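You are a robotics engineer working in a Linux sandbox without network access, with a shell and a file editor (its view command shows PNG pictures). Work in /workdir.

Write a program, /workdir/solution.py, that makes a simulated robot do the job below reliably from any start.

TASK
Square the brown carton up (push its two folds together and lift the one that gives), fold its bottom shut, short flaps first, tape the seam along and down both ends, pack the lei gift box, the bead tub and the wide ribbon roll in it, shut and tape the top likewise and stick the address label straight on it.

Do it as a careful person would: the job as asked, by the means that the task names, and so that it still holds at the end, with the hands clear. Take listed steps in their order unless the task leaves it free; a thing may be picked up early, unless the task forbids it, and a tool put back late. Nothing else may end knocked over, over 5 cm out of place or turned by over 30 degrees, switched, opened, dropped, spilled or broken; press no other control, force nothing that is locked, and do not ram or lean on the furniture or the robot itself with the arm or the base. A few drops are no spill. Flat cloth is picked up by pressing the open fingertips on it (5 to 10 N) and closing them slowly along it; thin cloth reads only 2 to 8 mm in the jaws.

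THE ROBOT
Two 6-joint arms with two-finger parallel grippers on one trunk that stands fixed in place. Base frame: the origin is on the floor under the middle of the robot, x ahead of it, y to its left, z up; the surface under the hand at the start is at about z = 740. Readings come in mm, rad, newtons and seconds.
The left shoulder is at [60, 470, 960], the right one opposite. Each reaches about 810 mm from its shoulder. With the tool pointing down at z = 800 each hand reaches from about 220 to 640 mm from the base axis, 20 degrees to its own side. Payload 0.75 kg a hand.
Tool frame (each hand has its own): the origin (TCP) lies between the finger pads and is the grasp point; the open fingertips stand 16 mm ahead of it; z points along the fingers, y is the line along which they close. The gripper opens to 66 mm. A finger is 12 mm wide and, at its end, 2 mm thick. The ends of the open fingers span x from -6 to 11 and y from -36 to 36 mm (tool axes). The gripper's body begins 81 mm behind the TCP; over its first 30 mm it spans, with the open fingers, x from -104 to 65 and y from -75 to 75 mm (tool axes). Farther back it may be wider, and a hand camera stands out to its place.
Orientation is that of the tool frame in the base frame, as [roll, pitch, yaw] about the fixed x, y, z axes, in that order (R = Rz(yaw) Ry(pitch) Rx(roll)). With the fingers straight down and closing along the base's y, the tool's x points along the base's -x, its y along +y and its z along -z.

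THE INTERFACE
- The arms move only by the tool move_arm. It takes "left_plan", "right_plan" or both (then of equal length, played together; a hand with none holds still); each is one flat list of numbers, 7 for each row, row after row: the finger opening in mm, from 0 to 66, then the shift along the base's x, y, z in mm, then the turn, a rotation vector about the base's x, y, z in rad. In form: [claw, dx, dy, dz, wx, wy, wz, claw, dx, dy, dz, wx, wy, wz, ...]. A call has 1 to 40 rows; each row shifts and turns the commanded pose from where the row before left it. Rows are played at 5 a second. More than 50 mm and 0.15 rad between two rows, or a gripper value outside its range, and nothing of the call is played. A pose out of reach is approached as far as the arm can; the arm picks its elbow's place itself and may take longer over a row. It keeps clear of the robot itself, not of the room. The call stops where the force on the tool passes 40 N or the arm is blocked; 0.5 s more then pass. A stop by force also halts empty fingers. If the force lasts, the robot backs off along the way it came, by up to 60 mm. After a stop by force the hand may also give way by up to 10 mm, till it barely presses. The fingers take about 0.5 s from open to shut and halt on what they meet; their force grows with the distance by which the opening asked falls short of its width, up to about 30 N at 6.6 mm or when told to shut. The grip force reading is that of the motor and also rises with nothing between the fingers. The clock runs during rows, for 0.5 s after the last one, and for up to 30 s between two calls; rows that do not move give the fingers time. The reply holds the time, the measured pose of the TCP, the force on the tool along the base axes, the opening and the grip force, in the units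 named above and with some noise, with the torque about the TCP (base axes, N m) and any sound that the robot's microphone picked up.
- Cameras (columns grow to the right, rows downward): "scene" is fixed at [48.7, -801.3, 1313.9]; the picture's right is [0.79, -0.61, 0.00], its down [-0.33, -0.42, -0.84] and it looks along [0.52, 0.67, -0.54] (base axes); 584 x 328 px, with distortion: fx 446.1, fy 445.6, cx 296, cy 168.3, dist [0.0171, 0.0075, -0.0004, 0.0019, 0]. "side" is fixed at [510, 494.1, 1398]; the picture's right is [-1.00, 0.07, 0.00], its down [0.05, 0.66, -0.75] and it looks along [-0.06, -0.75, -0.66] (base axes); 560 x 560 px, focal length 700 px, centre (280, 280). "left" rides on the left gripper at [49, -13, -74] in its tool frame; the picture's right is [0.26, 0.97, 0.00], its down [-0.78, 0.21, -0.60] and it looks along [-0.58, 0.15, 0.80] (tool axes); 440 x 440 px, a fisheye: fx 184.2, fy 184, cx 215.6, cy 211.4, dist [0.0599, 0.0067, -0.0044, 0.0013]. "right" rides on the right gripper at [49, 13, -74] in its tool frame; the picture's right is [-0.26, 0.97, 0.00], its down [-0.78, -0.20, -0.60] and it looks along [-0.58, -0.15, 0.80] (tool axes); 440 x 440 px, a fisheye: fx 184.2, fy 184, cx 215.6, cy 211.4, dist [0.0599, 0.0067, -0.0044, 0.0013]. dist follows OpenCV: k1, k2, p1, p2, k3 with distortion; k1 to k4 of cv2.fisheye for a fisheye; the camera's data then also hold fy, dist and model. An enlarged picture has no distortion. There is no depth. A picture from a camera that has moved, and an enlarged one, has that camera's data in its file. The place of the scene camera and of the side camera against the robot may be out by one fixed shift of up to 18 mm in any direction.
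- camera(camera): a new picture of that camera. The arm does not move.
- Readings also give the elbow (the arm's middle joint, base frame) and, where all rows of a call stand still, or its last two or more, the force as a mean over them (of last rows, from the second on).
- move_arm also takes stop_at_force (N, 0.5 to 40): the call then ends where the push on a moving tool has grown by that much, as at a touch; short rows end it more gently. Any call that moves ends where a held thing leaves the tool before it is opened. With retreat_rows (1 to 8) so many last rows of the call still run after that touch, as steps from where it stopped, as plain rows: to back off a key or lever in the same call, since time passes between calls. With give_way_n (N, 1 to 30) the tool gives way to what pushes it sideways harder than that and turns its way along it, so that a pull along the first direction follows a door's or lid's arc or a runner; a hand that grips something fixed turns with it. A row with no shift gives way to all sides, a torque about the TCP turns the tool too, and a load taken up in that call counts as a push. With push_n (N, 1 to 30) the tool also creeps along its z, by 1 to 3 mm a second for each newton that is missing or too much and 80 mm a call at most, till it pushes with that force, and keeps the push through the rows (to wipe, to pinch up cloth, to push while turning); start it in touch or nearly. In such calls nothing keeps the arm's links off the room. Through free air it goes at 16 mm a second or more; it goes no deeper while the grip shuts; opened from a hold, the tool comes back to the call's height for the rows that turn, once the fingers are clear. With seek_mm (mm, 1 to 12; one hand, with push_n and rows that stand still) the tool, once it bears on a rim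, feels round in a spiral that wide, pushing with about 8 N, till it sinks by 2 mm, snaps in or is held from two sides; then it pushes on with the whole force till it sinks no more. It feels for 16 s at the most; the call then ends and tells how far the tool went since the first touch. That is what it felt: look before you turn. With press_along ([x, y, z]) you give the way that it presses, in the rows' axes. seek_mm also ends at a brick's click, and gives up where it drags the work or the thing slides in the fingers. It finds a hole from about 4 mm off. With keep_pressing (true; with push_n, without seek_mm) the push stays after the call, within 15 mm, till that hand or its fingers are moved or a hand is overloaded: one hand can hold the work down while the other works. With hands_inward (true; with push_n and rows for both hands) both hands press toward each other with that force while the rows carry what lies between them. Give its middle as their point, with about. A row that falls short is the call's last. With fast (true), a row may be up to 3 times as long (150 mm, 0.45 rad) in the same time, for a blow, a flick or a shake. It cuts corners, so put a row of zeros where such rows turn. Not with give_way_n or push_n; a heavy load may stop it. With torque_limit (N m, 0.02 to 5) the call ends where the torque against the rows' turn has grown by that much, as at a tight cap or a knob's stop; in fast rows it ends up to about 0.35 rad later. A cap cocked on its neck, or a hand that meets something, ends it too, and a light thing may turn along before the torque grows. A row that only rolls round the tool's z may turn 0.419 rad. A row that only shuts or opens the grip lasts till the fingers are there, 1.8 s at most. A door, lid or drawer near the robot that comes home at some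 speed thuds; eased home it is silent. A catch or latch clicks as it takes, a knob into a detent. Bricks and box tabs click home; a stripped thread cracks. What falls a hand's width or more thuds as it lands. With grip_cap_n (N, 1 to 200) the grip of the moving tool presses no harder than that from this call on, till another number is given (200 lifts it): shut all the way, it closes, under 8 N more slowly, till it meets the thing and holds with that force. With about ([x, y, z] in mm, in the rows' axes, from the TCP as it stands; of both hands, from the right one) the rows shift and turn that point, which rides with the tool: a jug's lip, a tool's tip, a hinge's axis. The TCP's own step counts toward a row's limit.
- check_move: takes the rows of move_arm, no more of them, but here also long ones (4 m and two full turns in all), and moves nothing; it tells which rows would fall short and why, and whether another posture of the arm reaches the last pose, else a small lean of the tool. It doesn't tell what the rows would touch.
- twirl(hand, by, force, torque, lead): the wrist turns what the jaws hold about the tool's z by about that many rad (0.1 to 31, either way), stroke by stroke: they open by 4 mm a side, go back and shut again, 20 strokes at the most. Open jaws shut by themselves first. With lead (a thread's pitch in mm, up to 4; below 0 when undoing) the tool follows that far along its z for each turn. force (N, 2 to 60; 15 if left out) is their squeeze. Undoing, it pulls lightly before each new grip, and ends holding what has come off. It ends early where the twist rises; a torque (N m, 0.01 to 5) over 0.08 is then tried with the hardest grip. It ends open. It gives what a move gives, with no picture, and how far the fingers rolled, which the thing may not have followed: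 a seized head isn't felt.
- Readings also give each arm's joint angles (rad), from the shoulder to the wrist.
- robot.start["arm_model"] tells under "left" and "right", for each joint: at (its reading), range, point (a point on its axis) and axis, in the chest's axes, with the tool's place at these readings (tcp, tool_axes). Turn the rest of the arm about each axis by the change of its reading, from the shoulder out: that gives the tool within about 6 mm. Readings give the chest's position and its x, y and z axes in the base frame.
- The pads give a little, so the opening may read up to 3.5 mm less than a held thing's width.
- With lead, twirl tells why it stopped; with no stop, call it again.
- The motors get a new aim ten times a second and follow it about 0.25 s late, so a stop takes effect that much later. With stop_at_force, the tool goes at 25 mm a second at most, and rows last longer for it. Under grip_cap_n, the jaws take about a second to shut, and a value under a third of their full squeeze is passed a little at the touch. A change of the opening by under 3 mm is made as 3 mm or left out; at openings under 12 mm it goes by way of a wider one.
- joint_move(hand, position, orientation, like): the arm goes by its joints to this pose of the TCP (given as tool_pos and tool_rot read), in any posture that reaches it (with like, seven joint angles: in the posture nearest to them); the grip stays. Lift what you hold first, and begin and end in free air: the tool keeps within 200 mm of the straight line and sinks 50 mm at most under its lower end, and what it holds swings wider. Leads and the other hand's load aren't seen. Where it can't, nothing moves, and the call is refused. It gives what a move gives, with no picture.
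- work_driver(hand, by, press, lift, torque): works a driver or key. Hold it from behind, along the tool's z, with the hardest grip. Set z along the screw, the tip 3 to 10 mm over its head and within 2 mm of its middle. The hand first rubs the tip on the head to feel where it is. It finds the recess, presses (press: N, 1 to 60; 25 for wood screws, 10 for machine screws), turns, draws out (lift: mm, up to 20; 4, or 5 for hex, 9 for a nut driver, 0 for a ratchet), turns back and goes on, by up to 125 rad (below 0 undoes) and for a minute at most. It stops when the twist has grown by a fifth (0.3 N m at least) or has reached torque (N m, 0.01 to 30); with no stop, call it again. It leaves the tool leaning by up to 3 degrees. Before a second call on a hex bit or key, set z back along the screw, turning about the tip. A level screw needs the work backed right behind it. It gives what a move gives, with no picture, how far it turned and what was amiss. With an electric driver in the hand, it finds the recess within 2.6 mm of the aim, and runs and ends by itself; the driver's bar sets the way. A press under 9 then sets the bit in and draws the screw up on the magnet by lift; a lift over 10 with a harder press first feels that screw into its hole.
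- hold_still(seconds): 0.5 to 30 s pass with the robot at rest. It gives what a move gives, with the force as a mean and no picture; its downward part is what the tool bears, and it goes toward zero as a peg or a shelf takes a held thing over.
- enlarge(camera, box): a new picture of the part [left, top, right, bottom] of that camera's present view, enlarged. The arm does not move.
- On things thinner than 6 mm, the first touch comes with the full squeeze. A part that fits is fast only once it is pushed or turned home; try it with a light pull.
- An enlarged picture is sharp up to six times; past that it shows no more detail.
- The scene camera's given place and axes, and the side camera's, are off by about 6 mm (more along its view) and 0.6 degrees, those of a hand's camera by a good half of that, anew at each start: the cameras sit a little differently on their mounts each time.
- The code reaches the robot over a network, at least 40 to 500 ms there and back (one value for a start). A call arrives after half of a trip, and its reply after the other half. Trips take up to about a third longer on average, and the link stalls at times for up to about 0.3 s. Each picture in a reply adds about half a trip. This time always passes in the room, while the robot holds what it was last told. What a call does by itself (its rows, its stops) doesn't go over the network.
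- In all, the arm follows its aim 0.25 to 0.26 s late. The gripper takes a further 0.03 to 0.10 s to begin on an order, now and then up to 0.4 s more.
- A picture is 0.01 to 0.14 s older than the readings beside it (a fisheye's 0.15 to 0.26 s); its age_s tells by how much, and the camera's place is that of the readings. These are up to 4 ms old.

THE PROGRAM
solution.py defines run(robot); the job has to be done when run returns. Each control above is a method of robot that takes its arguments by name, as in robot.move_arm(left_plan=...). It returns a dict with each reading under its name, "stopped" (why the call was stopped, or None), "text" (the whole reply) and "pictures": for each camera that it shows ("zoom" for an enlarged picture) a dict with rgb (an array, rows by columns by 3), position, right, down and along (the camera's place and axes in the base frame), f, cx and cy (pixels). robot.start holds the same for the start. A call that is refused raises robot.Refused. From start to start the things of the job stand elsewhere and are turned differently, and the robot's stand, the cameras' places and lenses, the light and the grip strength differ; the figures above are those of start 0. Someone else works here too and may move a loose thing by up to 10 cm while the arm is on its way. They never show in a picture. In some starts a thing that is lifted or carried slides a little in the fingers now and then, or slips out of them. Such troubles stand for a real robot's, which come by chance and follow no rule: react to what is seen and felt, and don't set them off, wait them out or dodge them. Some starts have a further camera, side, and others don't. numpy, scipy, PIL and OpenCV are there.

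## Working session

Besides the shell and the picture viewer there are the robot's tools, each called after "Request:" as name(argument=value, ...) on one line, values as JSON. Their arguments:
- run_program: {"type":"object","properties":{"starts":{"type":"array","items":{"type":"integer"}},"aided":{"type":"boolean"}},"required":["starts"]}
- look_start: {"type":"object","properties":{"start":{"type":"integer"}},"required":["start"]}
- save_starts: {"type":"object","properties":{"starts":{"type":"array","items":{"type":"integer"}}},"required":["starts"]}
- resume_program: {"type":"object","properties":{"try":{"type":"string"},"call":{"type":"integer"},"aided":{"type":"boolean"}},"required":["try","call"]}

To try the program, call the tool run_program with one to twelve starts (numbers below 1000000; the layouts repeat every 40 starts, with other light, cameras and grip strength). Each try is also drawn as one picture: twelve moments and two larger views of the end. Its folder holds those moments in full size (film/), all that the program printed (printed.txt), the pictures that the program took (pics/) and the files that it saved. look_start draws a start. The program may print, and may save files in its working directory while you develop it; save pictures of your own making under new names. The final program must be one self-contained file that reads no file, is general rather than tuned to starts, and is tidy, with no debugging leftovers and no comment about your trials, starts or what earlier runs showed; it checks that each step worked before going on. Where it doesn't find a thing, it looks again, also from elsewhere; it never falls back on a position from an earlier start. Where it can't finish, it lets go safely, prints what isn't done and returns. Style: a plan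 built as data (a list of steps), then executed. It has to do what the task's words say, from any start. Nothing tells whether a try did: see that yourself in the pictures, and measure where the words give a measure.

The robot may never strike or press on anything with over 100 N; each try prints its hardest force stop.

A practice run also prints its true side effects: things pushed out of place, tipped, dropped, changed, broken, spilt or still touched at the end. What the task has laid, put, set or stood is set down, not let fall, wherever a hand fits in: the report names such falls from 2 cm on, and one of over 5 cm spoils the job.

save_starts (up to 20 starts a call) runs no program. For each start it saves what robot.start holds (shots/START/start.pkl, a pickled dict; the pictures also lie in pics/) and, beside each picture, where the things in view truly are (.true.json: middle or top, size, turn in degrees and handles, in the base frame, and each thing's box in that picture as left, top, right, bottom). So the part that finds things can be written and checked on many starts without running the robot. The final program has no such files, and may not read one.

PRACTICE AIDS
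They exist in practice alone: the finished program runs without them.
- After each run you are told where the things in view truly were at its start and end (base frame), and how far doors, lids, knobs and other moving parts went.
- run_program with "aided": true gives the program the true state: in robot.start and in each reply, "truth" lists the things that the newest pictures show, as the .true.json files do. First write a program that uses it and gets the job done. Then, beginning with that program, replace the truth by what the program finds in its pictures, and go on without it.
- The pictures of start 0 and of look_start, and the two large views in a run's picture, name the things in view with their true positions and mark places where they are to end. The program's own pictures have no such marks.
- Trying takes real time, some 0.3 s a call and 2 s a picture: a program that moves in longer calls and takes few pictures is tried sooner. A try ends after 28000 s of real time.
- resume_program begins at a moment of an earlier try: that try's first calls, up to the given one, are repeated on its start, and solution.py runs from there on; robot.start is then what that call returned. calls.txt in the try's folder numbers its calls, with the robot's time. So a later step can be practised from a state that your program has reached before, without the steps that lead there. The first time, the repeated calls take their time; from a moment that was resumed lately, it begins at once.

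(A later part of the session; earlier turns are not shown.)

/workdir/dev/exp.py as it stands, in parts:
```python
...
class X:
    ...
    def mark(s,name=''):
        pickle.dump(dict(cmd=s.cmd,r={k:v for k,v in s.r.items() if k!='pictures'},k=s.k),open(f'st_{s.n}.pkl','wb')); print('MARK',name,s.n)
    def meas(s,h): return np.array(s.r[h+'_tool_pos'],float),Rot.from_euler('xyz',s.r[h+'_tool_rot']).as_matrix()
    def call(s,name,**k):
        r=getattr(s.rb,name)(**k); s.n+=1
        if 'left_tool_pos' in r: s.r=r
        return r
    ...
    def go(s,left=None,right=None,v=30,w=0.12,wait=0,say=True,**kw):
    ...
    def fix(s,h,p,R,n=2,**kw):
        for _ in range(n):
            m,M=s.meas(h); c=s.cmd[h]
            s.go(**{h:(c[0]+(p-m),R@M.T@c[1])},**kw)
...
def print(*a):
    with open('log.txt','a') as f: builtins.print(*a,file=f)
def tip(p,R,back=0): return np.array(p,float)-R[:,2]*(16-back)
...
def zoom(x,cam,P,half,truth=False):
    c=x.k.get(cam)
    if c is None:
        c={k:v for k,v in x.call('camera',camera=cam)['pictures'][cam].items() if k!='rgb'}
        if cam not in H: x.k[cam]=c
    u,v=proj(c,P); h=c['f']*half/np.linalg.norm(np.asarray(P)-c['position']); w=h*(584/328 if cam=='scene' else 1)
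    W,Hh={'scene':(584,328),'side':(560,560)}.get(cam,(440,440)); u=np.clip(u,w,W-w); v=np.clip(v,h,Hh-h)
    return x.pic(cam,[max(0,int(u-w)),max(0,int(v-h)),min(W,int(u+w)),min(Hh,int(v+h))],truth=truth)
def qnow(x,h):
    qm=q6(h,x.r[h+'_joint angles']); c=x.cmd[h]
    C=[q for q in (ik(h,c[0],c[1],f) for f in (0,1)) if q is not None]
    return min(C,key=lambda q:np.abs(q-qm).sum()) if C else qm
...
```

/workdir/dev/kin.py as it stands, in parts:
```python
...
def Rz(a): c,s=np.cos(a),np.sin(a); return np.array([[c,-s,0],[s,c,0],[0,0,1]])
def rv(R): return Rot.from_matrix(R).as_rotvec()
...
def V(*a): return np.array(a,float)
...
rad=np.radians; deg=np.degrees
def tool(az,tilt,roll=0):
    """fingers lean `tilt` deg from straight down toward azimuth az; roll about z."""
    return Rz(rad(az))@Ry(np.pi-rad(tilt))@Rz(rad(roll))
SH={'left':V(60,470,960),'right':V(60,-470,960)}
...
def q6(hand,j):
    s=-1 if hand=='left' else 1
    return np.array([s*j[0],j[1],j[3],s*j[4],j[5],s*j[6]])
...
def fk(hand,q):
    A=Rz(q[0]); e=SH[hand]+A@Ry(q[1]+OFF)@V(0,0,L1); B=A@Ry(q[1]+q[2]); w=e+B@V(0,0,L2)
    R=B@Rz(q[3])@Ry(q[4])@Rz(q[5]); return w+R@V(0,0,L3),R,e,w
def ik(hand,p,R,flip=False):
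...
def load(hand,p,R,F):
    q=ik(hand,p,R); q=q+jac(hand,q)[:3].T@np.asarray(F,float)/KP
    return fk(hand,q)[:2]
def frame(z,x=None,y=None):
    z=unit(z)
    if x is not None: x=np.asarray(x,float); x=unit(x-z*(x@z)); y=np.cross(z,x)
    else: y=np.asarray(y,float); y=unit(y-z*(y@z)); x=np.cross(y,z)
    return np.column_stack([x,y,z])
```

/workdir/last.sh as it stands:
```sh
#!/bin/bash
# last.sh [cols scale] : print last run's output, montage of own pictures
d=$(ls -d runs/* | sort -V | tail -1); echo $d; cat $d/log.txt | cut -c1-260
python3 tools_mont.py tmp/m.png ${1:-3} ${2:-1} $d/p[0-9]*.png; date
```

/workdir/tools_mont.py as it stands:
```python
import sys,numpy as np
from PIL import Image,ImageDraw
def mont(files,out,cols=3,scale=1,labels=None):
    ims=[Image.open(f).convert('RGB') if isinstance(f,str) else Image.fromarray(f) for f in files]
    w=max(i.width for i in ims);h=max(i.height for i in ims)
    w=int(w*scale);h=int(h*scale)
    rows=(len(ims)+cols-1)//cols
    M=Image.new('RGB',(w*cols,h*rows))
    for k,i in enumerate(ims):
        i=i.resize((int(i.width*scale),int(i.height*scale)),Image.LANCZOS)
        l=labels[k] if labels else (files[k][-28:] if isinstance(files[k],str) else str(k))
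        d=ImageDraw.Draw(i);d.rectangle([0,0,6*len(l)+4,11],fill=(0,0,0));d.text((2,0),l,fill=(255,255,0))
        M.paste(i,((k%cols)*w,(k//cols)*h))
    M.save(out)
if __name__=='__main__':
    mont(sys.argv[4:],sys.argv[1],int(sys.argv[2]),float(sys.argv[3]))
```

View /workdir/tmp/m.png

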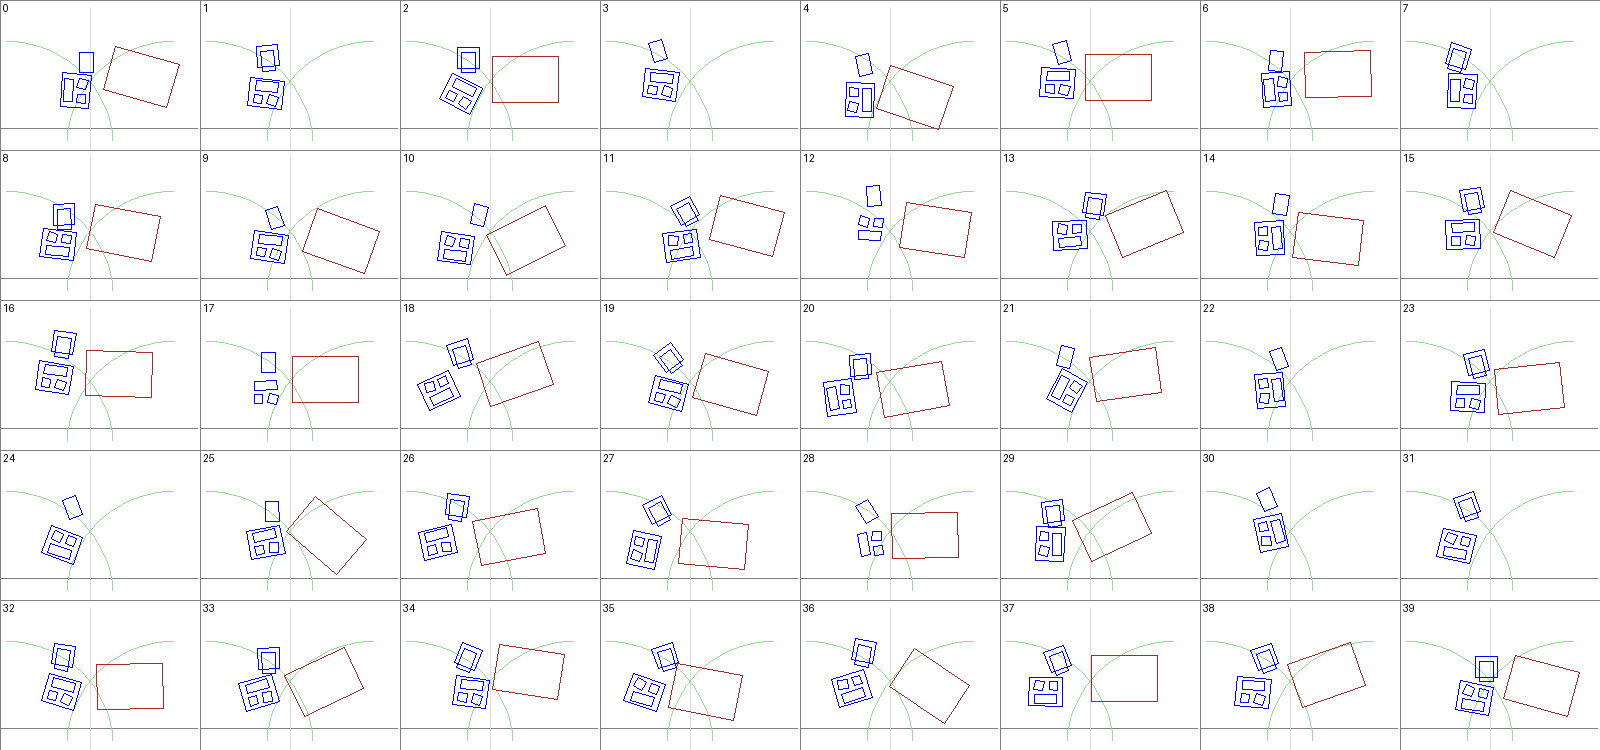

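```bash
cd /workdir && python3 -c "
import pickle;d=pickle.load(open('runs/017_start37/st_32.pkl','rb'));print(d['cmd']['left'][0],d['r']['left_tool_pos'],d['r']['left_force'])" && cat > solution.py <<'EOF'
import sys; sys.path.insert(0,'/workdir/dev')
from exp import *
def run(robot):
    x=X(robot,('017_start37',32))
    RR=tool(90,45,90)
    def arc(a,r=130,X0=350): return (tip(V(X0,-227-r*np.cos(rad(a)),737+(r+20)*np.sin(rad(a))),RR),)
    def look(): zoom(x,'side',V(400,-200,780),230,True); x.mark()
    p,R=x.meas('left'); s=np.sign(-R[2,1]); off=V(2,35*s,16); t=p+R@off; print(t)
    R0=x.cmd['left'][1]
    def pin(a): Q=Rz(rad(a))@R0; return load('left',t-Q@off,Q,(0.5,0,-7))
    x.go(left=[pin(-a) for a in range(0,60,4)],w=0.06); look()
    x.go(right=[arc(a) for a in range(16,31,2)]); look()
    if x.T['brown carton left wall']['now']<25: return
    x.go(right=[arc(a,130-(a-30)*.7) for a in range(32,61,2)]); look()
    x.go(right=[arc(a,109) for a in range(62,91,2)]); look()
EOF
python3 dev/mock.py
```

```text
[ 345.76583882 -113.34238291  752.8885205 ] [345.2, -126.0, 779.7] [0.5, -4.6, 14.8]
mock ok
```

```bash
cd /workdir && cat > solution.py <<'EOF'
import sys; sys.path.insert(0,'/workdir/dev')
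from exp import *
def run(robot):
    x=X(robot,('017_start37',32))
    RR=tool(90,45,90)
    def arc(a,r=130,X0=350): return (tip(V(X0,-227-r*np.cos(rad(a)),737+(r+20)*np.sin(rad(a))),RR),)
    def look(): zoom(x,'side',V(400,-200,780),230,True); x.mark(); return x.T['brown carton left wall']['now']
    p,R=x.meas('left')
    x.go(left=[(p+V(-2,0,3),R),(p+V(-60,0,8),R)],v=4); a=look()
    if a<7: return
    RL=tool(-25,47,0)
    x.go(left=(tip(V(295,-115,750),RL),RL,0),v=10); x.fix('left',tip(V(295,-115,750),RL),RL,1)
    x.go(left=(x.cmd['left'][0]+V(36,0,0),),v=5); p,R=x.meas('left')
    x.go(left=load('left',p-V(0,0,5),RL,(0,0,-6)),v=4); look()
    x.go(right=[arc(a) for a in range(16,31,2)])
    if look()<20: return
    x.go(right=[arc(a,130-(a-30)*.7) for a in range(32,61,2)]); look()
    x.go(right=[arc(a,109) for a in range(62,91,2)]); look()
EOF
python3 dev/mock.py
```

```text
mock ok
```

Request:
resume_program(try="017_start37", call=32, aided=true)

```text
start 37: the program ran to its end; ended at 57 s after 3 calls; force stops 0; side effects: none; picture: runs/025_start37/film.png
truly, at the start (base frame, mm): brown carton middle [450.0, -117.0, 742.0], turned -90.0 degrees; lei gift box middle [335.0, 249.0, 763.0], turned 91.0 degrees; brown carton inside top [406.0, -117.0, 818.0], turned -90.0 degrees; bead tub middle [410.0, 205.0, 767.0], turned 89.0 degrees; wide ribbon roll middle [411.0, 287.0, 764.0], turned 79.0 degrees; address label middle [535.0, 173.0, 815.0], turned -70.0 degrees; brown carton left bottom flap middle [365.0, -82.0, 748.0], turned to 0.0 degrees (shut 90.0, open 0.0); brown carton front bottom flap middle [361.0, -117.0, 742.0], turned to 0.0 degrees (shut 90.0, open 0.0); brown carton left wall middle [450.0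, -81.0, 748.0], turned to 2.0 degrees (shut 90.0, open 0.0); order tray middle [375.0, 248.0, 746.0], turned 89.0 degrees; brown carton back bottom flap middle [362.0, -267.0, 751.0], turned to 0.0 degrees (shut 90.0, open 0.0); brown carton left top flap middle [535.0, -81.0, 748.0], turned to 0.0 degrees (shut 90.0, open 0.0); label feeder middle [559.0, 182.0, 777.0], turned -70.0 degrees; brown carton front top flap middle [539.0, -116.0, 742.0], turned to 0.0 degrees (shut 90.0, open 0.0); brown carton back wall middle [451.0, -266.0, 751.0], turned to 178.0 degrees (shut 90.0, open 0.0); brown carton right bottom flap middle [366.0, -302.0, 744.0], turned to -0.0 degrees (shut 90.0, open 0.0)
truly, at the end (base frame, mm): brown carton middle [440.0, -106.0, 742.0], turned -89.0 degrees; lei gift box middle [335.0, 249.0, 763.0], turned 91.0 degrees; brown carton inside top [396.0, -107.0, 819.0], turned -89.0 degrees; bead tub middle [410.0, 205.0, 767.0], turned 89.0 degrees; wide ribbon roll middle [411.0, 287.0, 764.0], turned 79.0 degrees; address label middle [535.0, 173.0, 815.0], turned -70.0 degrees; brown carton front bottom flap middle [352.0, -108.0, 742.0], turned to -0.0 degrees (shut 90.0, open 0.0); brown carton left bottom flap middle [355.0, -73.0, 748.0], turned to 0.0 degrees (shut 90.0, open 0.0); brown carton right bottom flap middle [358.0, -293.0, 745.0], turned to 1.1 degrees (shut 90.0, open 0.0); brown carton back bottom flap middle [354.0, -258.0, 751.0], turned to -0.8 degrees (shut 90.0, open 0.0); brown carton right wall middle [443.0, -292.0, 744.0], turned to 2.0 degrees (shut 90.0, open 0.0); brown carton left wall middle [440.0, -71.0, 748.0], turned to 2.0 degrees (shut 90.0, open 0.0); brown carton back wall middle [443.0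, -256.0, 751.0], turned to 178.0 degrees (shut 90.0, open 0.0); brown carton right top flap middle [528.0, -290.0, 744.0], turned to 0.0 degrees (shut 90.0, open 0.0); brown carton back top flap middle [532.0, -255.0, 751.0], turned to 0.0 degrees (shut 90.0, open 0.0); brown carton left top flap middle [525.0, -70.0, 748.0], turned to -0.0 degrees (shut 90.0, open 0.0)
truly, parts that move: brown carton left bottom flap turns from 90 (shut) to 0 (open) degrees: 0 at the start, 0 to 0 on the way, 0 at the end; brown carton front bottom flap turns from 90 (shut) to 0 (open) degrees: 0 at the start, 0 to 0 on the way, -0 at the end; brown carton left wall turns from 90 (shut) to 0 (open) degrees: 2 at the start, 2 to 16.2 on the way, 2 at the end; brown carton back bottom flap turns from 90 (shut) to 0 (open) degrees: 0 at the start, -0.8 to 0 on the way, -0.8 at the end; brown carton left top flap turns from 90 (shut) to 0 (open) degrees: 0 at the start, 0 to 0 on the way, -0 at the end; brown carton front top flap turns from 90 (shut) to 0 (open) degrees: 0 at the start, 0 to 0.4 on the way, 0.4 at the end; brown carton back wall turns from 90 (shut) to 0 (open) degrees: 178 at the start, 163.8 to 178 on the way, 178 at the end; brown carton right bottom flap turns from 90 (shut) to 0 (open) degrees: -0 at the start, -0.1 to 1.6 on the way, 1.1 at the end
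```

```bash
cd /workdir && ./last.sh 3 0.6
```

```text
runs/025_start37
33 t56 l p[ 313.4 -117.2  777.1] e[ 28.2   8.8 -10.6] er[1.  0.5 0.6] F[ 3.7 -5.5  1. ] w65.4 g0.0
35 TRUTH Bb=0 Bf=0 Bl=0 Br=1 Tb=0 Tl=0 Tr=0 wb=178 wl=2 wr=2 ('carton', [440.0, -106.0, 742.0], -89.0, 0)
MARK  35
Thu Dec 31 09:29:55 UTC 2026
```

View /workdir/tmp/m.png

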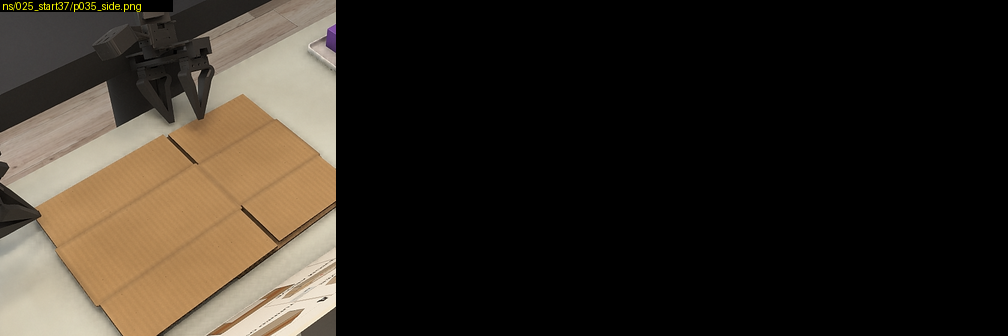

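```bash
cd /workdir && cat runs/016_start37/solution.py; head -16 runs/016_start37/log.txt | cut -c1-150
```

```text
import sys; sys.path.insert(0,'/workdir/dev')
from exp import *
def run(robot):
    x=X(robot,('009_start37',15))
    RL=frame([0.66,-0.24,-0.707],x=[0,0.947,-0.32]); RR=tool(90,45,90)
    sg=-1 if RL[2,1]>0 else 1
    L=lambda *p:(V(*p)-RL@V(5,sg*34,16),RL,66)
    x.go(left=L(305,-135,850),right=(tip(V(345,-388,850),RR),RR,0),say=False)
    x.go(left=L(305,-135,755),right=(tip(V(345,-388,736),RR),RR),v=15)
    x.go(left=L(305,-135,733),v=4); z0=x.meas('left')[0][2]
    p=L(305,-135,733)[0]; p[2]=z0+4.5
    x.go(left=(p,)); x.fix('left',p,RL,2)
    x.go(left=(x.cmd['left'][0]+V(26,0,0),),v=3); x.pic('side',truth=True)
    p=x.meas('left')[0]-V(0,0,2)
    x.go(left=load('left',p,RL,[1,0,-14]),v=3); zoom(x,'left',V(325,-135,744),25)
    x.go(right=(tip(V(350,-368,735),RR),),v=4); x.mark()
    def arc(a,r=141): return (tip(V(350,-227-r*np.cos(rad(a)),737+r*np.sin(rad(a))),RR),)
    x.go(right=[arc(a) for a in range(1,9,1)]); x.pic('side',truth=True)
    x.go(right=[arc(a) for a in range(9,16,1)]); x.pic('side',truth=True); x.mark()
    x.go(right=[arc(a) for a in range(15,0,-3)]); x.pic('side',truth=True)
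17 t30 l p[ 319.  -126.3  790.2] e[-0.9  2.4  0.9] er[ 0.3  1.  -0.4] F[0.4 0.7 1.2] w66.0 g0.1
17 t30 r p[ 340.8 -399.3  758.1] e[-4.2  0.  10.8] er[ 1.3  0.1 -0.5] F[-1.3  0.4  1.9] w0.0 g25.3
18 t32 l p[ 318.1 -127.7  777.7] e[-1.8  1.  10.4] er[ 0.6  0.2 -1.1] F[-5.7 13.2 14.6] w65.0 g0.1
19 t33 l p[ 318.4 -127.4  777.6] e[-1.5  1.3 -4.6] er[ 0.5  0.5 -0.9] F[ 1.2 -3.8  4. ] w65.4 g0.0
20 t34 l p[ 318.9 -125.5  777.9] e[-2.4  4.4 -8.9] er[ 1.1  1.  -0.9] F[-0.9  3.9  0.8] w66.0 g0.0
21 t35 l p[ 319.9 -127.   780.6] e[ -2.4   6.1 -10.5] er[ 1.4  1.2 -0.9] F[-0.6  2.   0.3] w66.0 g0.0
22 t37 l p[ 345.2 -130.   786.8] e[-3.1  3.1 -4.3] er[ 0.9  0.8 -0.9] F[-1.1  3.2  2.2] w66.0 g0.0
23 TRUTH Bb=0 Bf=0 Bl=0 Tf=0 Tl=0 Tr=0 wb=178 wl=2 wr=2 ('carton', [450.0, -117.0, 742.0], -90.0, 0) ('pe gun', [438.0, -602.0, 769.0], -2.0, 0)
24 t41 l p[ 344.9 -126.8  779.7] e[ -0.9 -13.5  26.8] er[-3.7 -0.6 -0.8] F[ 1.8 -8.  14.4] w64.8 g0.1
27 t44 r p[ 346.4 -380.2  755.4] e[-3.6 -0.9  9.1] er[ 1.2 -0.1 -0.3] F[-1.8 -0.1  2.6] w0.0 g25.9
MARK  27
28 t47 r p[ 347.5 -379.2  770.7] e[-2.5 -1.3  2.8] er[ 1.1  0.5 -0.7] F[ 2.  -0.6 -3.3] w0.0 g26.3
29 TRUTH Bb=0 Bf=0 Bl=0 Tb=0 Tf=0 Tl=0 Tr=0 wb=178 wl=2 wr=2 ('pe gun', [438.0, -602.0, 769.0], -2.0, 0)
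30 t49 r p[ 348.8 -376.   787.9] e[-1.2 -1.5  3.1] er[ 1.   0.4 -0.7] F[ 3.  -0.1 -3.6] w0.0 g25.7
31 TRUTH Bb=0 Bf=0 Bl=0 Tb=0 Tf=0 Tl=0 Tr=0 wb=178 wl=2 wr=2 ('pe gun', [438.0, -602.0, 769.0], -2.0, 0)
MARK  31
```

```bash
cd /workdir && cat > solution.py <<'EOF'
import sys; sys.path.insert(0,'/workdir/dev')
from exp import *
def run(robot):
    x=X(robot,('009_start37',15))
    RL=frame([0.66,-0.5,-0.56],x=[0,0.746,-0.666]); RR=tool(90,45,90)
    sg=-1 if RL[2,1]>0 else 1
    L=lambda *p:(V(*p)-RL@V(7,sg*34,16),RL,66)
    def look(): zoom(x,'side',V(400,-150,780),260,True); x.mark(); return x.T.get('brown carton left wall',{'now':99})['now']
    x.go(left=L(305,-35,850),right=(tip(V(345,-388,850),RR),RR,0),say=False)
    x.go(left=L(305,-35,755),right=(tip(V(345,-388,736),RR),RR),v=15,say=False)
    x.go(left=L(305,-35,733),v=4); z0=x.meas('left')[0][2]
    p=L(305,-35,733)[0]; p[2]=z0+4.5
    x.go(left=(p+V(0,0,7),))
    x.go(left=(x.cmd['left'][0]+V(28,0,0),),v=3); look()
    p=x.meas('left')[0]-V(0,0,2)
    x.go(left=load('left',p,RL,[1,0,-14]),v=3); zoom(x,'side',V(325,-35,744),50)
    x.go(right=(tip(V(350,-356,733),RR),),v=4); x.mark()
    def arc(a,r=130,X0=350): return (tip(V(X0,-227-r*np.cos(rad(a)),737+(r+20)*np.sin(rad(a))),RR),)
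    x.go(right=[arc(a) for a in range(1,16,1)])
    if look()<7: return
    x.go(right=[arc(a) for a in range(16,31,2)]); look()
    x.go(right=[arc(a,130-(a-30)*.7) for a in range(32,61,2)]); look()
    x.go(right=[arc(a,109) for a in range(62,91,2)]); look()
    x.go(right=[arc(a,109) for a in range(90,40,-3)]); look()
EOF
python3 dev/mock.py
```

```text
mock ok
```

Request:
resume_program(try="009_start37", call=15, aided=true)

```text
start 37: the program ran to its end; ended at 47 s after 12 calls; force stops 0; side effects: none; picture: runs/026_start37/film.png
truly, at the start (base frame, mm): brown carton middle [450.0, -117.0, 742.0], turned -90.0 degrees; lei gift box middle [335.0, 249.0, 763.0], turned 91.0 degrees; brown carton inside top [406.0, -117.0, 818.0], turned -90.0 degrees; bead tub middle [410.0, 205.0, 767.0], turned 89.0 degrees; wide ribbon roll middle [411.0, 287.0, 764.0], turned 79.0 degrees; address label middle [535.0, 173.0, 815.0], turned -70.0 degrees; brown carton left bottom flap middle [365.0, -82.0, 748.0], turned to 0.0 degrees (shut 90.0, open 0.0); brown carton front bottom flap middle [361.0, -117.0, 742.0], turned to 0.0 degrees (shut 90.0, open 0.0); brown carton left wall middle [450.0, -81.0, 748.0], turned to 2.0 degrees (shut 90.0, open 0.0); order tray middle [375.0, 248.0, 746.0], turned 89.0 degrees; brown carton back bottom flap middle [362.0, -267.0, 751.0], turned to 0.0 degrees (shut 90.0, open 0.0); brown carton left top flap middle [535.0, -81.0, 748.0], turned to 0.0 degrees (shut 90.0, open 0.0); label feeder middle [559.0, 182.0, 777.0], turned -70.0 degrees; brown carton front top flap middle [539.0, -116.0, 742.0], turned to 0.0 degrees (shut 90.0, open 0.0); brown carton back wall middle [451.0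, -266.0, 751.0], turned to 178.0 degrees (shut 90.0, open 0.0); brown carton right bottom flap middle [366.0, -302.0, 744.0], turned to -0.0 degrees (shut 90.0, open 0.0)
truly, at the end (base frame, mm): brown carton middle [457.0, -110.0, 742.0], turned -92.0 degrees; lei gift box middle [335.0, 249.0, 763.0], turned 91.0 degrees; brown carton inside top [412.0, -109.0, 818.0], turned -92.0 degrees; bead tub middle [410.0, 205.0, 767.0], turned 89.0 degrees; wide ribbon roll middle [411.0, 287.0, 764.0], turned 79.0 degrees; address label middle [535.0, 173.0, 815.0], turned -70.0 degrees; brown carton left bottom flap middle [373.0, -72.0, 748.0], turned to 0.0 degrees (shut 90.0, open 0.0); brown carton right bottom flap middle [366.0, -293.0, 744.0], turned to 0.2 degrees (shut 90.0, open 0.0); brown carton front bottom flap middle [368.0, -107.0, 742.0], turned to 0.0 degrees (shut 90.0, open 0.0); brown carton back bottom flap middle [363.0, -257.0, 751.0], turned to 0.0 degrees (shut 90.0, open 0.0); brown carton right wall middle [451.0, -295.0, 744.0], turned to 2.0 degrees (shut 90.0, open 0.0); brown carton left wall middle [458.0, -75.0, 748.0], turned to 2.0 degrees (shut 90.0, open 0.0); brown carton back wall middle [452.0, -260.0, 751.0], turned to 178.0 degrees (shut 90.0, open 0.0); brown carton right top flap middle [535.0, -298.0, 744.0], turned to -0.0 degrees (shut 90.0, open 0.0); brown carton left top flap middle [543.0, -78.0, 748.0], turned to 0.0 degrees (shut 90.0, open 0.0); brown carton back top flap middle [540.0, -263.0, 751.0], turned to 0.0 degrees (shut 90.0, open 0.0)
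truly, parts that move: brown carton left bottom flap turns from 90 (shut) to 0 (open) degrees: 0 at the start, 0 to 0 on the way, 0 at the end; brown carton front bottom flap turns from 90 (shut) to 0 (open) degrees: 0 at the start, 0 to 0 on the way, 0 at the end; brown carton left wall turns from 90 (shut) to 0 (open) degrees: 2 at the start, 2 to 2 on the way, 2 at the end; brown carton back bottom flap turns from 90 (shut) to 0 (open) degrees: 0 at the start, 0 to 0 on the way, 0 at the end; brown carton left top flap turns from 90 (shut) to 0 (open) degrees: 0 at the start, 0 to 0 on the way, 0 at the end; brown carton front top flap turns from 90 (shut) to 0 (open) degrees: 0 at the start, 0 to 0 on the way, 0 at the end; brown carton back wall turns from 90 (shut) to 0 (open) degrees: 178 at the start, 178 to 178 on the way, 178 at the end; brown carton right bottom flap turns from 90 (shut) to 0 (open) degrees: -0 at the start, -0 to 0.2 on the way, 0.2 at the end
```

```bash
cd /workdir && ./last.sh 4 0.6
```

```text
runs/026_start37
18 t32 l p[317.  -16.8 774.2] e[-3.   0.5 10.8] er[-0.6  0.2 -1. ] F[-8.3 14.6 20. ] w64.6 g0.1
19 t33 l p[316.6 -13.3 774.6] e[ -3.4   4.  -11.1] er[ 1.1  0.7 -1.1] F[ 0.7 -1.8 -3.2] w66.0 g0.0
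20 t36 l p[343.7 -12.1 781.1] e[-4.3  5.2 -4.6] er[ 0.7  0.8 -1. ] F[-1.3  0.8  0.5] w66.0 g0.0
22 TRUTH Bb=0 Bf=0 Bl=0 Br=0 Tl=0 Tr=0 wb=178 wl=2 wr=2 ('carton', [452.0, -117.0, 742.0], -90.0, 0) ('pe gun', [438.0, -602.0, 769.0], -2.0, 0)
MARK  22
23 t40 l p[340.4  -8.3 772.8] e[ 4.6 -9.3 21.8] er[-3.6 -0.7  0. ] F[ 1.7 -2.5 14.2] w65.0 g0.1
25 t43 r p[ 348.6 -367.9  754. ] e[-1.4 -0.6  9.7] er[ 1.2 -0.3 -0.4] F[-0.2 -1.   1.3] w0.0 g25.5
MARK  25
26 t47 r p[ 348.5 -365.   790.9] e[-1.5 -1.1  3.8] er[ 1.   0.4 -0.8] F[ 2.3 -0.1 -2.4] w0.0 g25.7
27 TRUTH Bb=0 Bf=0 Bl=0 Br=0 Tb=0 Tl=0 Tr=0 wb=178 wl=2 wr=2 ('carton', [457.0, -110.0, 742.0], -92.0, 0)
MARK  27
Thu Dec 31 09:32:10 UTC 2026
```

View /workdir/tmp/m.png

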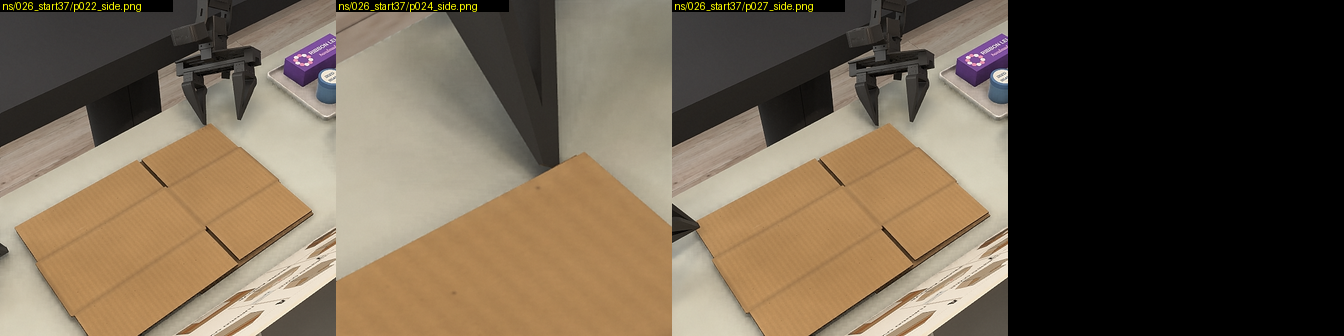

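```bash
cd /workdir
cat > solution.py <<'EOF'
import sys; sys.path.insert(0,'/workdir/dev')
from exp import *
def run(robot):
    x=X(robot); rng=np.random.default_rng(1); D=[]
    def to(Q,**k):
        A={h:qnow(x,h) for h in H}; n=int(max(np.abs(Q[h]-A[h]).max() for h in H)/0.08)+1
        x.go(**{h:[fk(h,A[h]+(Q[h]-A[h])*(i+1)/n)[:2] for i in range(n)] for h in H},say=False,v=50,w=0.15,**k)
    def rec(tag,Q): D.append((tag,{h:Q[h].copy() for h in H},{k:v for k,v in x.r.items() if k!='pictures'}))
    for (r,z,t) in ((330,900,0),(450,900,0),(560,900,10),(680,900,40),(500,1050,20)):
        Q={h:ik(h,SH[h]*[1,1,0]+Rz(a)@V(r,0,z),tool(deg(a),t)) for h,a in (('left',-0.45),('right',0.0))}
        to(Q,wait=2); rec('base',Q)
        for i in range(4):
            sg=rng.choice([-1,1],6) if i%2==0 else -sg
            P={h:Q[h]+sg*V(.05,.04,.04,.12,.08,.12) for h in H}; to(P); rec('step',P)
            if i==0: x.call('hold_still',seconds=1.5); rec('hold',P)
        for h in H: pass
        amp=V(.03,.025,.025,.08,.06,.08)
        x.go(**{h:[fk(h,Q[h]+amp*f)[:2] for f in (1,-.8,.6,-.45,.3,-.2,.1,0)] for h in H},say=False,v=50,w=0.15); rec('dither',Q)
    pickle.dump(D,open('id.pkl','wb'))
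    for h,p,R in (('left',V(285,-126,787),frame([0.66,-0.24,-0.707],x=[0,0.947,-0.32])),):
        c=x.cmd[h]; print(robot.check_move(left_plan=[66,*(p-c[0]),*rv(R@c[1].T)])['text'])
EOF
python3 dev/mock.py 2>&1 | tail -3
```

```text
    c=x.cmd[h]; print(robot.check_move(left_plan=[66,*(p-c[0]),*rv(R@c[1].T)])['text'])
                      ^^^^^^^^^^^^^^^^
AttributeError: 'Mock' object has no attribute 'check_move'
```

Request:
run_program(starts=[37,13], aided=true)

```text
start 37: the program ran to its end; ended at 70 s after 36 calls; force stops 0; side effects: none; picture: runs/027_start37/film.png
truly, at the start (base frame, mm): brown carton middle [450.0, -117.0, 742.0], turned -90.0 degrees; lei gift box middle [335.0, 249.0, 763.0], turned 91.0 degrees; brown carton inside top [406.0, -117.0, 818.0], turned -90.0 degrees; bead tub middle [410.0, 205.0, 767.0], turned 89.0 degrees; wide ribbon roll middle [411.0, 287.0, 764.0], turned 79.0 degrees; address label middle [535.0, 173.0, 815.0], turned -70.0 degrees; brown carton left bottom flap middle [365.0, -82.0, 748.0], turned to 0.0 degrees (shut 90.0, open 0.0); brown carton front bottom flap middle [361.0, -117.0, 742.0], turned to 0.0 degrees (shut 90.0, open 0.0); brown carton left wall middle [450.0, -81.0, 748.0], turned to 2.0 degrees (shut 90.0, open 0.0); order tray middle [375.0, 248.0, 746.0], turned 89.0 degrees; brown carton back bottom flap middle [362.0, -267.0, 751.0], turned to 0.0 degrees (shut 90.0, open 0.0); brown carton left top flap middle [535.0, -81.0, 748.0], turned to 0.0 degrees (shut 90.0, open 0.0); label feeder middle [559.0, 182.0, 777.0], turned -70.0 degrees; brown carton front top flap middle [539.0, -116.0, 742.0], turned to 0.0 degrees (shut 90.0, open 0.0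); brown carton back wall middle [451.0, -266.0, 751.0], turned to 178.0 degrees (shut 90.0, open 0.0); brown carton right bottom flap middle [366.0, -302.0, 744.0], turned to -0.0 degrees (shut 90.0, open 0.0)
truly, at the end (base frame, mm): brown carton middle [450.0, -117.0, 742.0], turned -90.0 degrees; lei gift box middle [335.0, 249.0, 763.0], turned 91.0 degrees; brown carton inside top [406.0, -117.0, 818.0], turned -90.0 degrees; bead tub middle [410.0, 205.0, 767.0], turned 89.0 degrees; wide ribbon roll middle [411.0, 287.0, 764.0], turned 79.0 degrees; address label middle [535.0, 173.0, 815.0], turned -70.0 degrees; label feeder middle [559.0, 182.0, 777.0], turned -70.0 degrees; red tape gun middle [438.0, -466.0, 769.0], turned 0.0 degrees; order tray middle [375.0, 248.0, 746.0], turned 89.0 degrees; brown carton right top flap middle [536.0, -301.0, 744.0], turned to -0.0 degrees (shut 90.0, open 0.0); brown carton back top flap middle [540.0, -266.0, 751.0], turned to 0.0 degrees (shut 90.0, open 0.0); brown carton right wall middle [451.0, -302.0, 744.0], turned to 2.0 degrees (shut 90.0, open 0.0); brown carton back wall middle [451.0, -266.0, 751.0], turned to 178.0 degrees (shut 90.0, open 0.0); brown carton right bottom flap middle [366.0, -302.0, 744.0], turned to -0.0 degrees (shut 90.0, open 0.0); brown carton back bottom flap middle [362.0, -267.0, 751.0], turned to 0.0 degrees (shut 90.0, open 0.0); carton leaflet middle [706.0, -145.0, 873.0], turned -93.0 degrees
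truly, parts that move: brown carton left bottom flap turns from 90 (shut) to 0 (open) degrees: 0 at the start, 0 to 0 on the way, 0 at the end; brown carton front bottom flap turns from 90 (shut) to 0 (open) degrees: 0 at the start, 0 to 0 on the way, 0 at the end; brown carton left wall turns from 90 (shut) to 0 (open) degrees: 2 at the start, 2 to 2 on the way, 2 at the end; brown carton back bottom flap turns from 90 (shut) to 0 (open) degrees: 0 at the start, 0 to 0 on the way, 0 at the end; brown carton left top flap turns from 90 (shut) to 0 (open) degrees: 0 at the start, 0 to 0 on the way, 0 at the end; brown carton front top flap turns from 90 (shut) to 0 (open) degrees: 0 at the start, 0 to 0 on the way, 0 at the end; brown carton back wall turns from 90 (shut) to 0 (open) degrees: 178 at the start, 178 to 178 on the way, 178 at the end; brown carton right bottom flap turns from 90 (shut) to 0 (open) degrees: -0 at the start, -0 to -0 on the way, -0 at the end

start 13: the program ran to its end; ended at 64 s after 36 calls; force stops 0; side effects: none; picture: runs/027_start13/film.png
truly, at the start (base frame, mm): brown carton middle [448.0, -236.0, 742.0], turned -68.0 degrees; lei gift box middle [374.0, 113.0, 763.0], turned 94.0 degrees; brown carton inside top [407.0, -253.0, 818.0], turned -68.0 degrees; bead tub middle [450.0, 73.0, 767.0], turned 92.0 degrees; wide ribbon roll middle [447.0, 155.0, 764.0], turned 82.0 degrees; address label middle [562.0, -22.0, 815.0], turned -98.0 degrees; brown carton left bottom flap middle [356.0, -236.0, 748.0], turned to 0.0 degrees (shut 90.0, open 0.0); brown carton left wall middle [435.0, -203.0, 748.0], turned to 2.0 degrees (shut 90.0, open 0.0); brown carton front bottom flap middle [366.0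, -270.0, 742.0], turned to 0.0 degrees (shut 90.0, open 0.0); order tray middle [413.0, 114.0, 746.0], turned 92.0 degrees; brown carton left top flap middle [513.0, -171.0, 748.0], turned to 0.0 degrees (shut 90.0, open 0.0); brown carton front top flap middle [530.0, -202.0, 742.0], turned to 0.0 degrees (shut 90.0, open 0.0); brown carton back bottom flap middle [423.0, -408.0, 751.0], turned to 0.0 degrees (shut 90.0, open 0.0); brown carton back wall middle [505.0, -375.0, 751.0], turned to 178.0 degrees (shut 90.0, open 0.0); brown carton back top flap middle [587.0, -341.0, 751.0], turned to 0.0 degrees (shut 90.0, open 0.0); label feeder middle [588.0, -25.0, 777.0], turned -98.0 degrees
truly, at the end (base frame, mm): brown carton middle [448.0, -236.0, 742.0], turned -68.0 degrees; lei gift box middle [374.0, 113.0, 763.0], turned 94.0 degrees; brown carton inside top [407.0, -253.0, 818.0], turned -68.0 degrees; bead tub middle [450.0, 73.0, 767.0], turned 92.0 degrees; wide ribbon roll middle [447.0, 155.0, 764.0], turned 82.0 degrees; address label middle [562.0, -22.0, 815.0], turned -98.0 degrees; brown carton back wall middle [505.0, -375.0, 751.0], turned to 178.0 degrees (shut 90.0, open 0.0); red tape gun middle [513.0, -618.0, 769.0], turned -8.0 degrees; brown carton back top flap middle [587.0, -341.0, 751.0], turned to 0.0 degrees (shut 90.0, open 0.0); brown carton back bottom flap middle [423.0, -408.0, 751.0], turned to 0.0 degrees (shut 90.0, open 0.0); order tray middle [413.0, 114.0, 746.0], turned 92.0 degrees; carton leaflet middle [820.0, -303.0, 873.0], turned -94.0 degrees; label feeder middle [588.0, -25.0, 777.0], turned -98.0 degrees; brown carton front top flap middle [530.0, -202.0, 742.0], turned to 0.0 degrees (shut 90.0, open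 0.0); brown carton front bottom flap middle [366.0, -270.0, 742.0], turned to 0.0 degrees (shut 90.0, open 0.0); brown carton left wall middle [435.0, -203.0, 748.0], turned to 2.0 degrees (shut 90.0, open 0.0)
truly, parts that move: brown carton left bottom flap turns from 90 (shut) to 0 (open) degrees: 0 at the start, 0 to 0 on the way, 0 at the end; brown carton left wall turns from 90 (shut) to 0 (open) degrees: 2 at the start, 2 to 2 on the way, 2 at the end; brown carton front bottom flap turns from 90 (shut) to 0 (open) degrees: 0 at the start, 0 to 0 on the way, 0 at the end; brown carton left top flap turns from 90 (shut) to 0 (open) degrees: 0 at the start, 0 to 0 on the way, 0 at the end; brown carton front top flap turns from 90 (shut) to 0 (open) degrees: 0 at the start, 0 to 0 on the way, 0 at the end; brown carton back bottom flap turns from 90 (shut) to 0 (open) degrees: 0 at the start, 0 to 0 on the way, 0 at the end; brown carton back wall turns from 90 (shut) to 0 (open) degrees: 178 at the start, 178 to 178 on the way, 178 at the end; brown carton back top flap turns from 90 (shut) to 0 (open) degrees: 0 at the start, 0 to 0 on the way, 0 at the end
```

```bash
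cd /workdir; cat runs/027_start37/log.txt; python3 - <<'EOF'
import sys,pickle; sys.path.insert(0,'dev')
from kin import *
np.set_printoptions(precision=0,suppress=True,linewidth=200)
for st in (37,13):
  D=pickle.load(open(f'runs/027_start{st}/id.pkl','rb'))
  for h in SH:
    print(st,h); prev=None; E=[];S=[]
    for tag,Q,r in D:
        e=(q6(h,r[h+'_joint angles'])-Q[h])*1000
        if tag=='step': E.append(e); S.append(np.sign(Q[h]-prev)); last=e
        if tag=='hold': hd=e-last
        if tag=='dither':
            E=np.array(E);S=np.array(S); m=E.mean(0); d=-(E*S).mean(0)
            print(' sag',m,'dead',d,'res',(E-m+d*S).std(0),'creep',hd,'dith',e-m); E=[];S=[]
        prev=Q[h]
EOF
```

```text
left hand would fall short: row 1 (row 1: the arm would meet the robot's body; short by 31.0 mm and 0.07 rad; no clear posture reaches the last pose from here; it does with the tool turned by [0.0, 0.244, -0.087] rad about the base axes)
37 left
 sag [  8.  -9.   3. -16.  11.  19.] dead [ 6. 14.  3. 10.  5.  2.] res [2. 1. 3. 4. 2. 9.] creep [ 0.  3.  2.  2. -4.  0.] dith [ 2. -0.  1.  4. -0.  0.]
 sag [  4.   1.  10. -10.   3.  11.] dead [2. 9. 9. 1. 1. 4.] res [2. 6. 4. 4. 2. 5.] creep [ 0.  0.  0. -7.  0.  4.] dith [ 1. -2.  1. -4.  2. -0.]
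 sag [  5.   9.  14. -14.  -0.   9.] dead [-1. 18.  7.  6.  5.  4.] res [1. 1. 2. 2. 2. 2.] creep [ 0. -2. -2.  0. -2.  0.] dith [ 0. -1.  3.  3. -2.  1.]
 sag [  5.  10.  19. -22.  -7.  24.] dead [-2. 21. -1.  1.  9.  2.] res [1. 3. 7. 2. 3. 3.] creep [ 0. -1.  2. -1.  0.  3.] dith [ 0. -1.  2. -1.  5.  2.]
 sag [  7.   7.   4. -14.   6.  10.] dead [0. 8. 5. 7. 6. 1.] res [1. 7. 2. 2. 0. 3.] creep [ 0.  2. -4.  2.  0.  0.] dith [-2. -1. -2.  4. -1.  2.]
37 right
 sag [-10. -11.  -0.  19.  18. -21.] dead [-1.  9.  4. -1.  7.  4.] res [3. 3. 1. 6. 4. 3.] creep [ 0.  2.  4.  1. -2.  0.] dith [-2. -1.  0.  4. -0. -0.]
 sag [ -8.  -4.   9.  21.   7. -14.] dead [ 2. 12. 10. 11.  9. -0.] res [2. 6. 3. 5. 2. 6.] creep [ 0.  2. -4. -2.  2.  0.] dith [-1. -2. -3. -2.  4.  2.]
 sag [ -6.   4.  15.  21.   1. -15.] dead [ 2. 20.  7. -2. 11. -0.] res [1. 0. 7. 6. 3. 2.] creep [ 0. -1. -2.  2. -2.  0.] dith [-1.  2. -5.  2.  3. -1.]
 sag [ -6.  10.  12.  38.   2. -32.] dead [ 1. 20.  0. 10.  5. 10.] res [1. 2. 7. 2. 4. 1.] creep [ 0. -2.  0. -1.  0.  0.] dith [-3.  2.  2.  2.  0. -1.]
 sag [ -8.   9.  -7.  21.  10. -16.] dead [ 2.  8.  5. -1.  5.  7.] res [0. 8. 5. 6. 1. 4.] creep [ 0.  0.  0.  5. -5.  0.] dith [-2.  2. -0.  2. -0.  2.]
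13 left
 sag [ 11. -13.  -2. -23.  22.  26.] dead [ 6. 14.  5. 12.  8.  6.] res [2. 2. 3. 4. 5. 9.] creep [ 0.  0.  0.  0. -2.  0.] dith [ 1.  1.  3.  4. -2.  0.]
 sag [  9.  -5.   9. -19.  11.  18.] dead [ 1. 11. 10. -0.  4.  6.] res [1. 5. 2. 6. 2. 3.] creep [ 0.  2. -2. -4.  0.  2.] dith [-0.  3.  3. -2.  2.  1.]
 sag [  6.   2.  10. -21.   4.  15.] dead [-2. 15.  2.  8. -2.  2.] res [1. 3. 3. 4. 5. 3.] creep [ 0. -3.  2.  0. -3.  0.] dith [ 2.  0.  2.  5.  4. -3.]
 sag [  8.   4.  19. -36.   2.  36.] dead [-2. 23.  2. -0. 14. -2.] res [ 2.  2. 11.  1.  2.  4.] creep [ 0. -2.  1. -4. -2.  2.] dith [ 0.  5.  1.  1. -2. -1.]
 sag [  9.   8.  -7. -22.  18.  15.] dead [-0.  7.  2. 12.  8. -3.] res [1. 7. 5. 4. 3. 5.] creep [ 0.  0. -2.  2. -1.  2.] dith [ 2. -2.  5.  5. -2. -1.]
13 right
 sag [ -4.  -6.   3.  11.   6. -13.] dead [ 2. 10.  4.  2.  7.  5.] res [2. 1. 3. 5. 1. 4.] creep [0. 2. 2. 2. 0. 0.] dith [ 1.  0.  4.  3. -0.  1.]
 sag [ -3.   2.   7.  15.   2. -11.] dead [ 2. 10.  8.  7.  7.  0.] res [1. 6. 2. 5. 2. 4.] creep [0. 2. 0. 0. 0. 0.] dith [ 1. -3.  1. -3.  1.  1.]
 sag [-2.  8. 16.  9. -1. -6.] dead [-1. 18.  8.  0.  6.  0.] res [1. 1. 3. 4. 4. 2.] creep [ 0. -1. -2.  2.  0.  0.] dith [-0.  1.  1.  5. -1. -3.]
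 sag [ -4.  13.  13.  24.  -8. -25.] dead [ 1. 20. -0.  6.  4.  5.] res [1. 2. 5. 2. 4. 2.] creep [ 0. -4.  2. -4. -2.  0.] dith [ 2. -1. -2.  0.  5.  4.]
 sag [ -5.   8.   3.  12.   2. -12.] dead [0. 9. 7. 2. 2. 2.] res [2. 8. 4. 4. 3. 3.] creep [ 0.  1.  0.  2. -2.  2.] dith [ 2.  5. -7.  4. -2.  2.]
```

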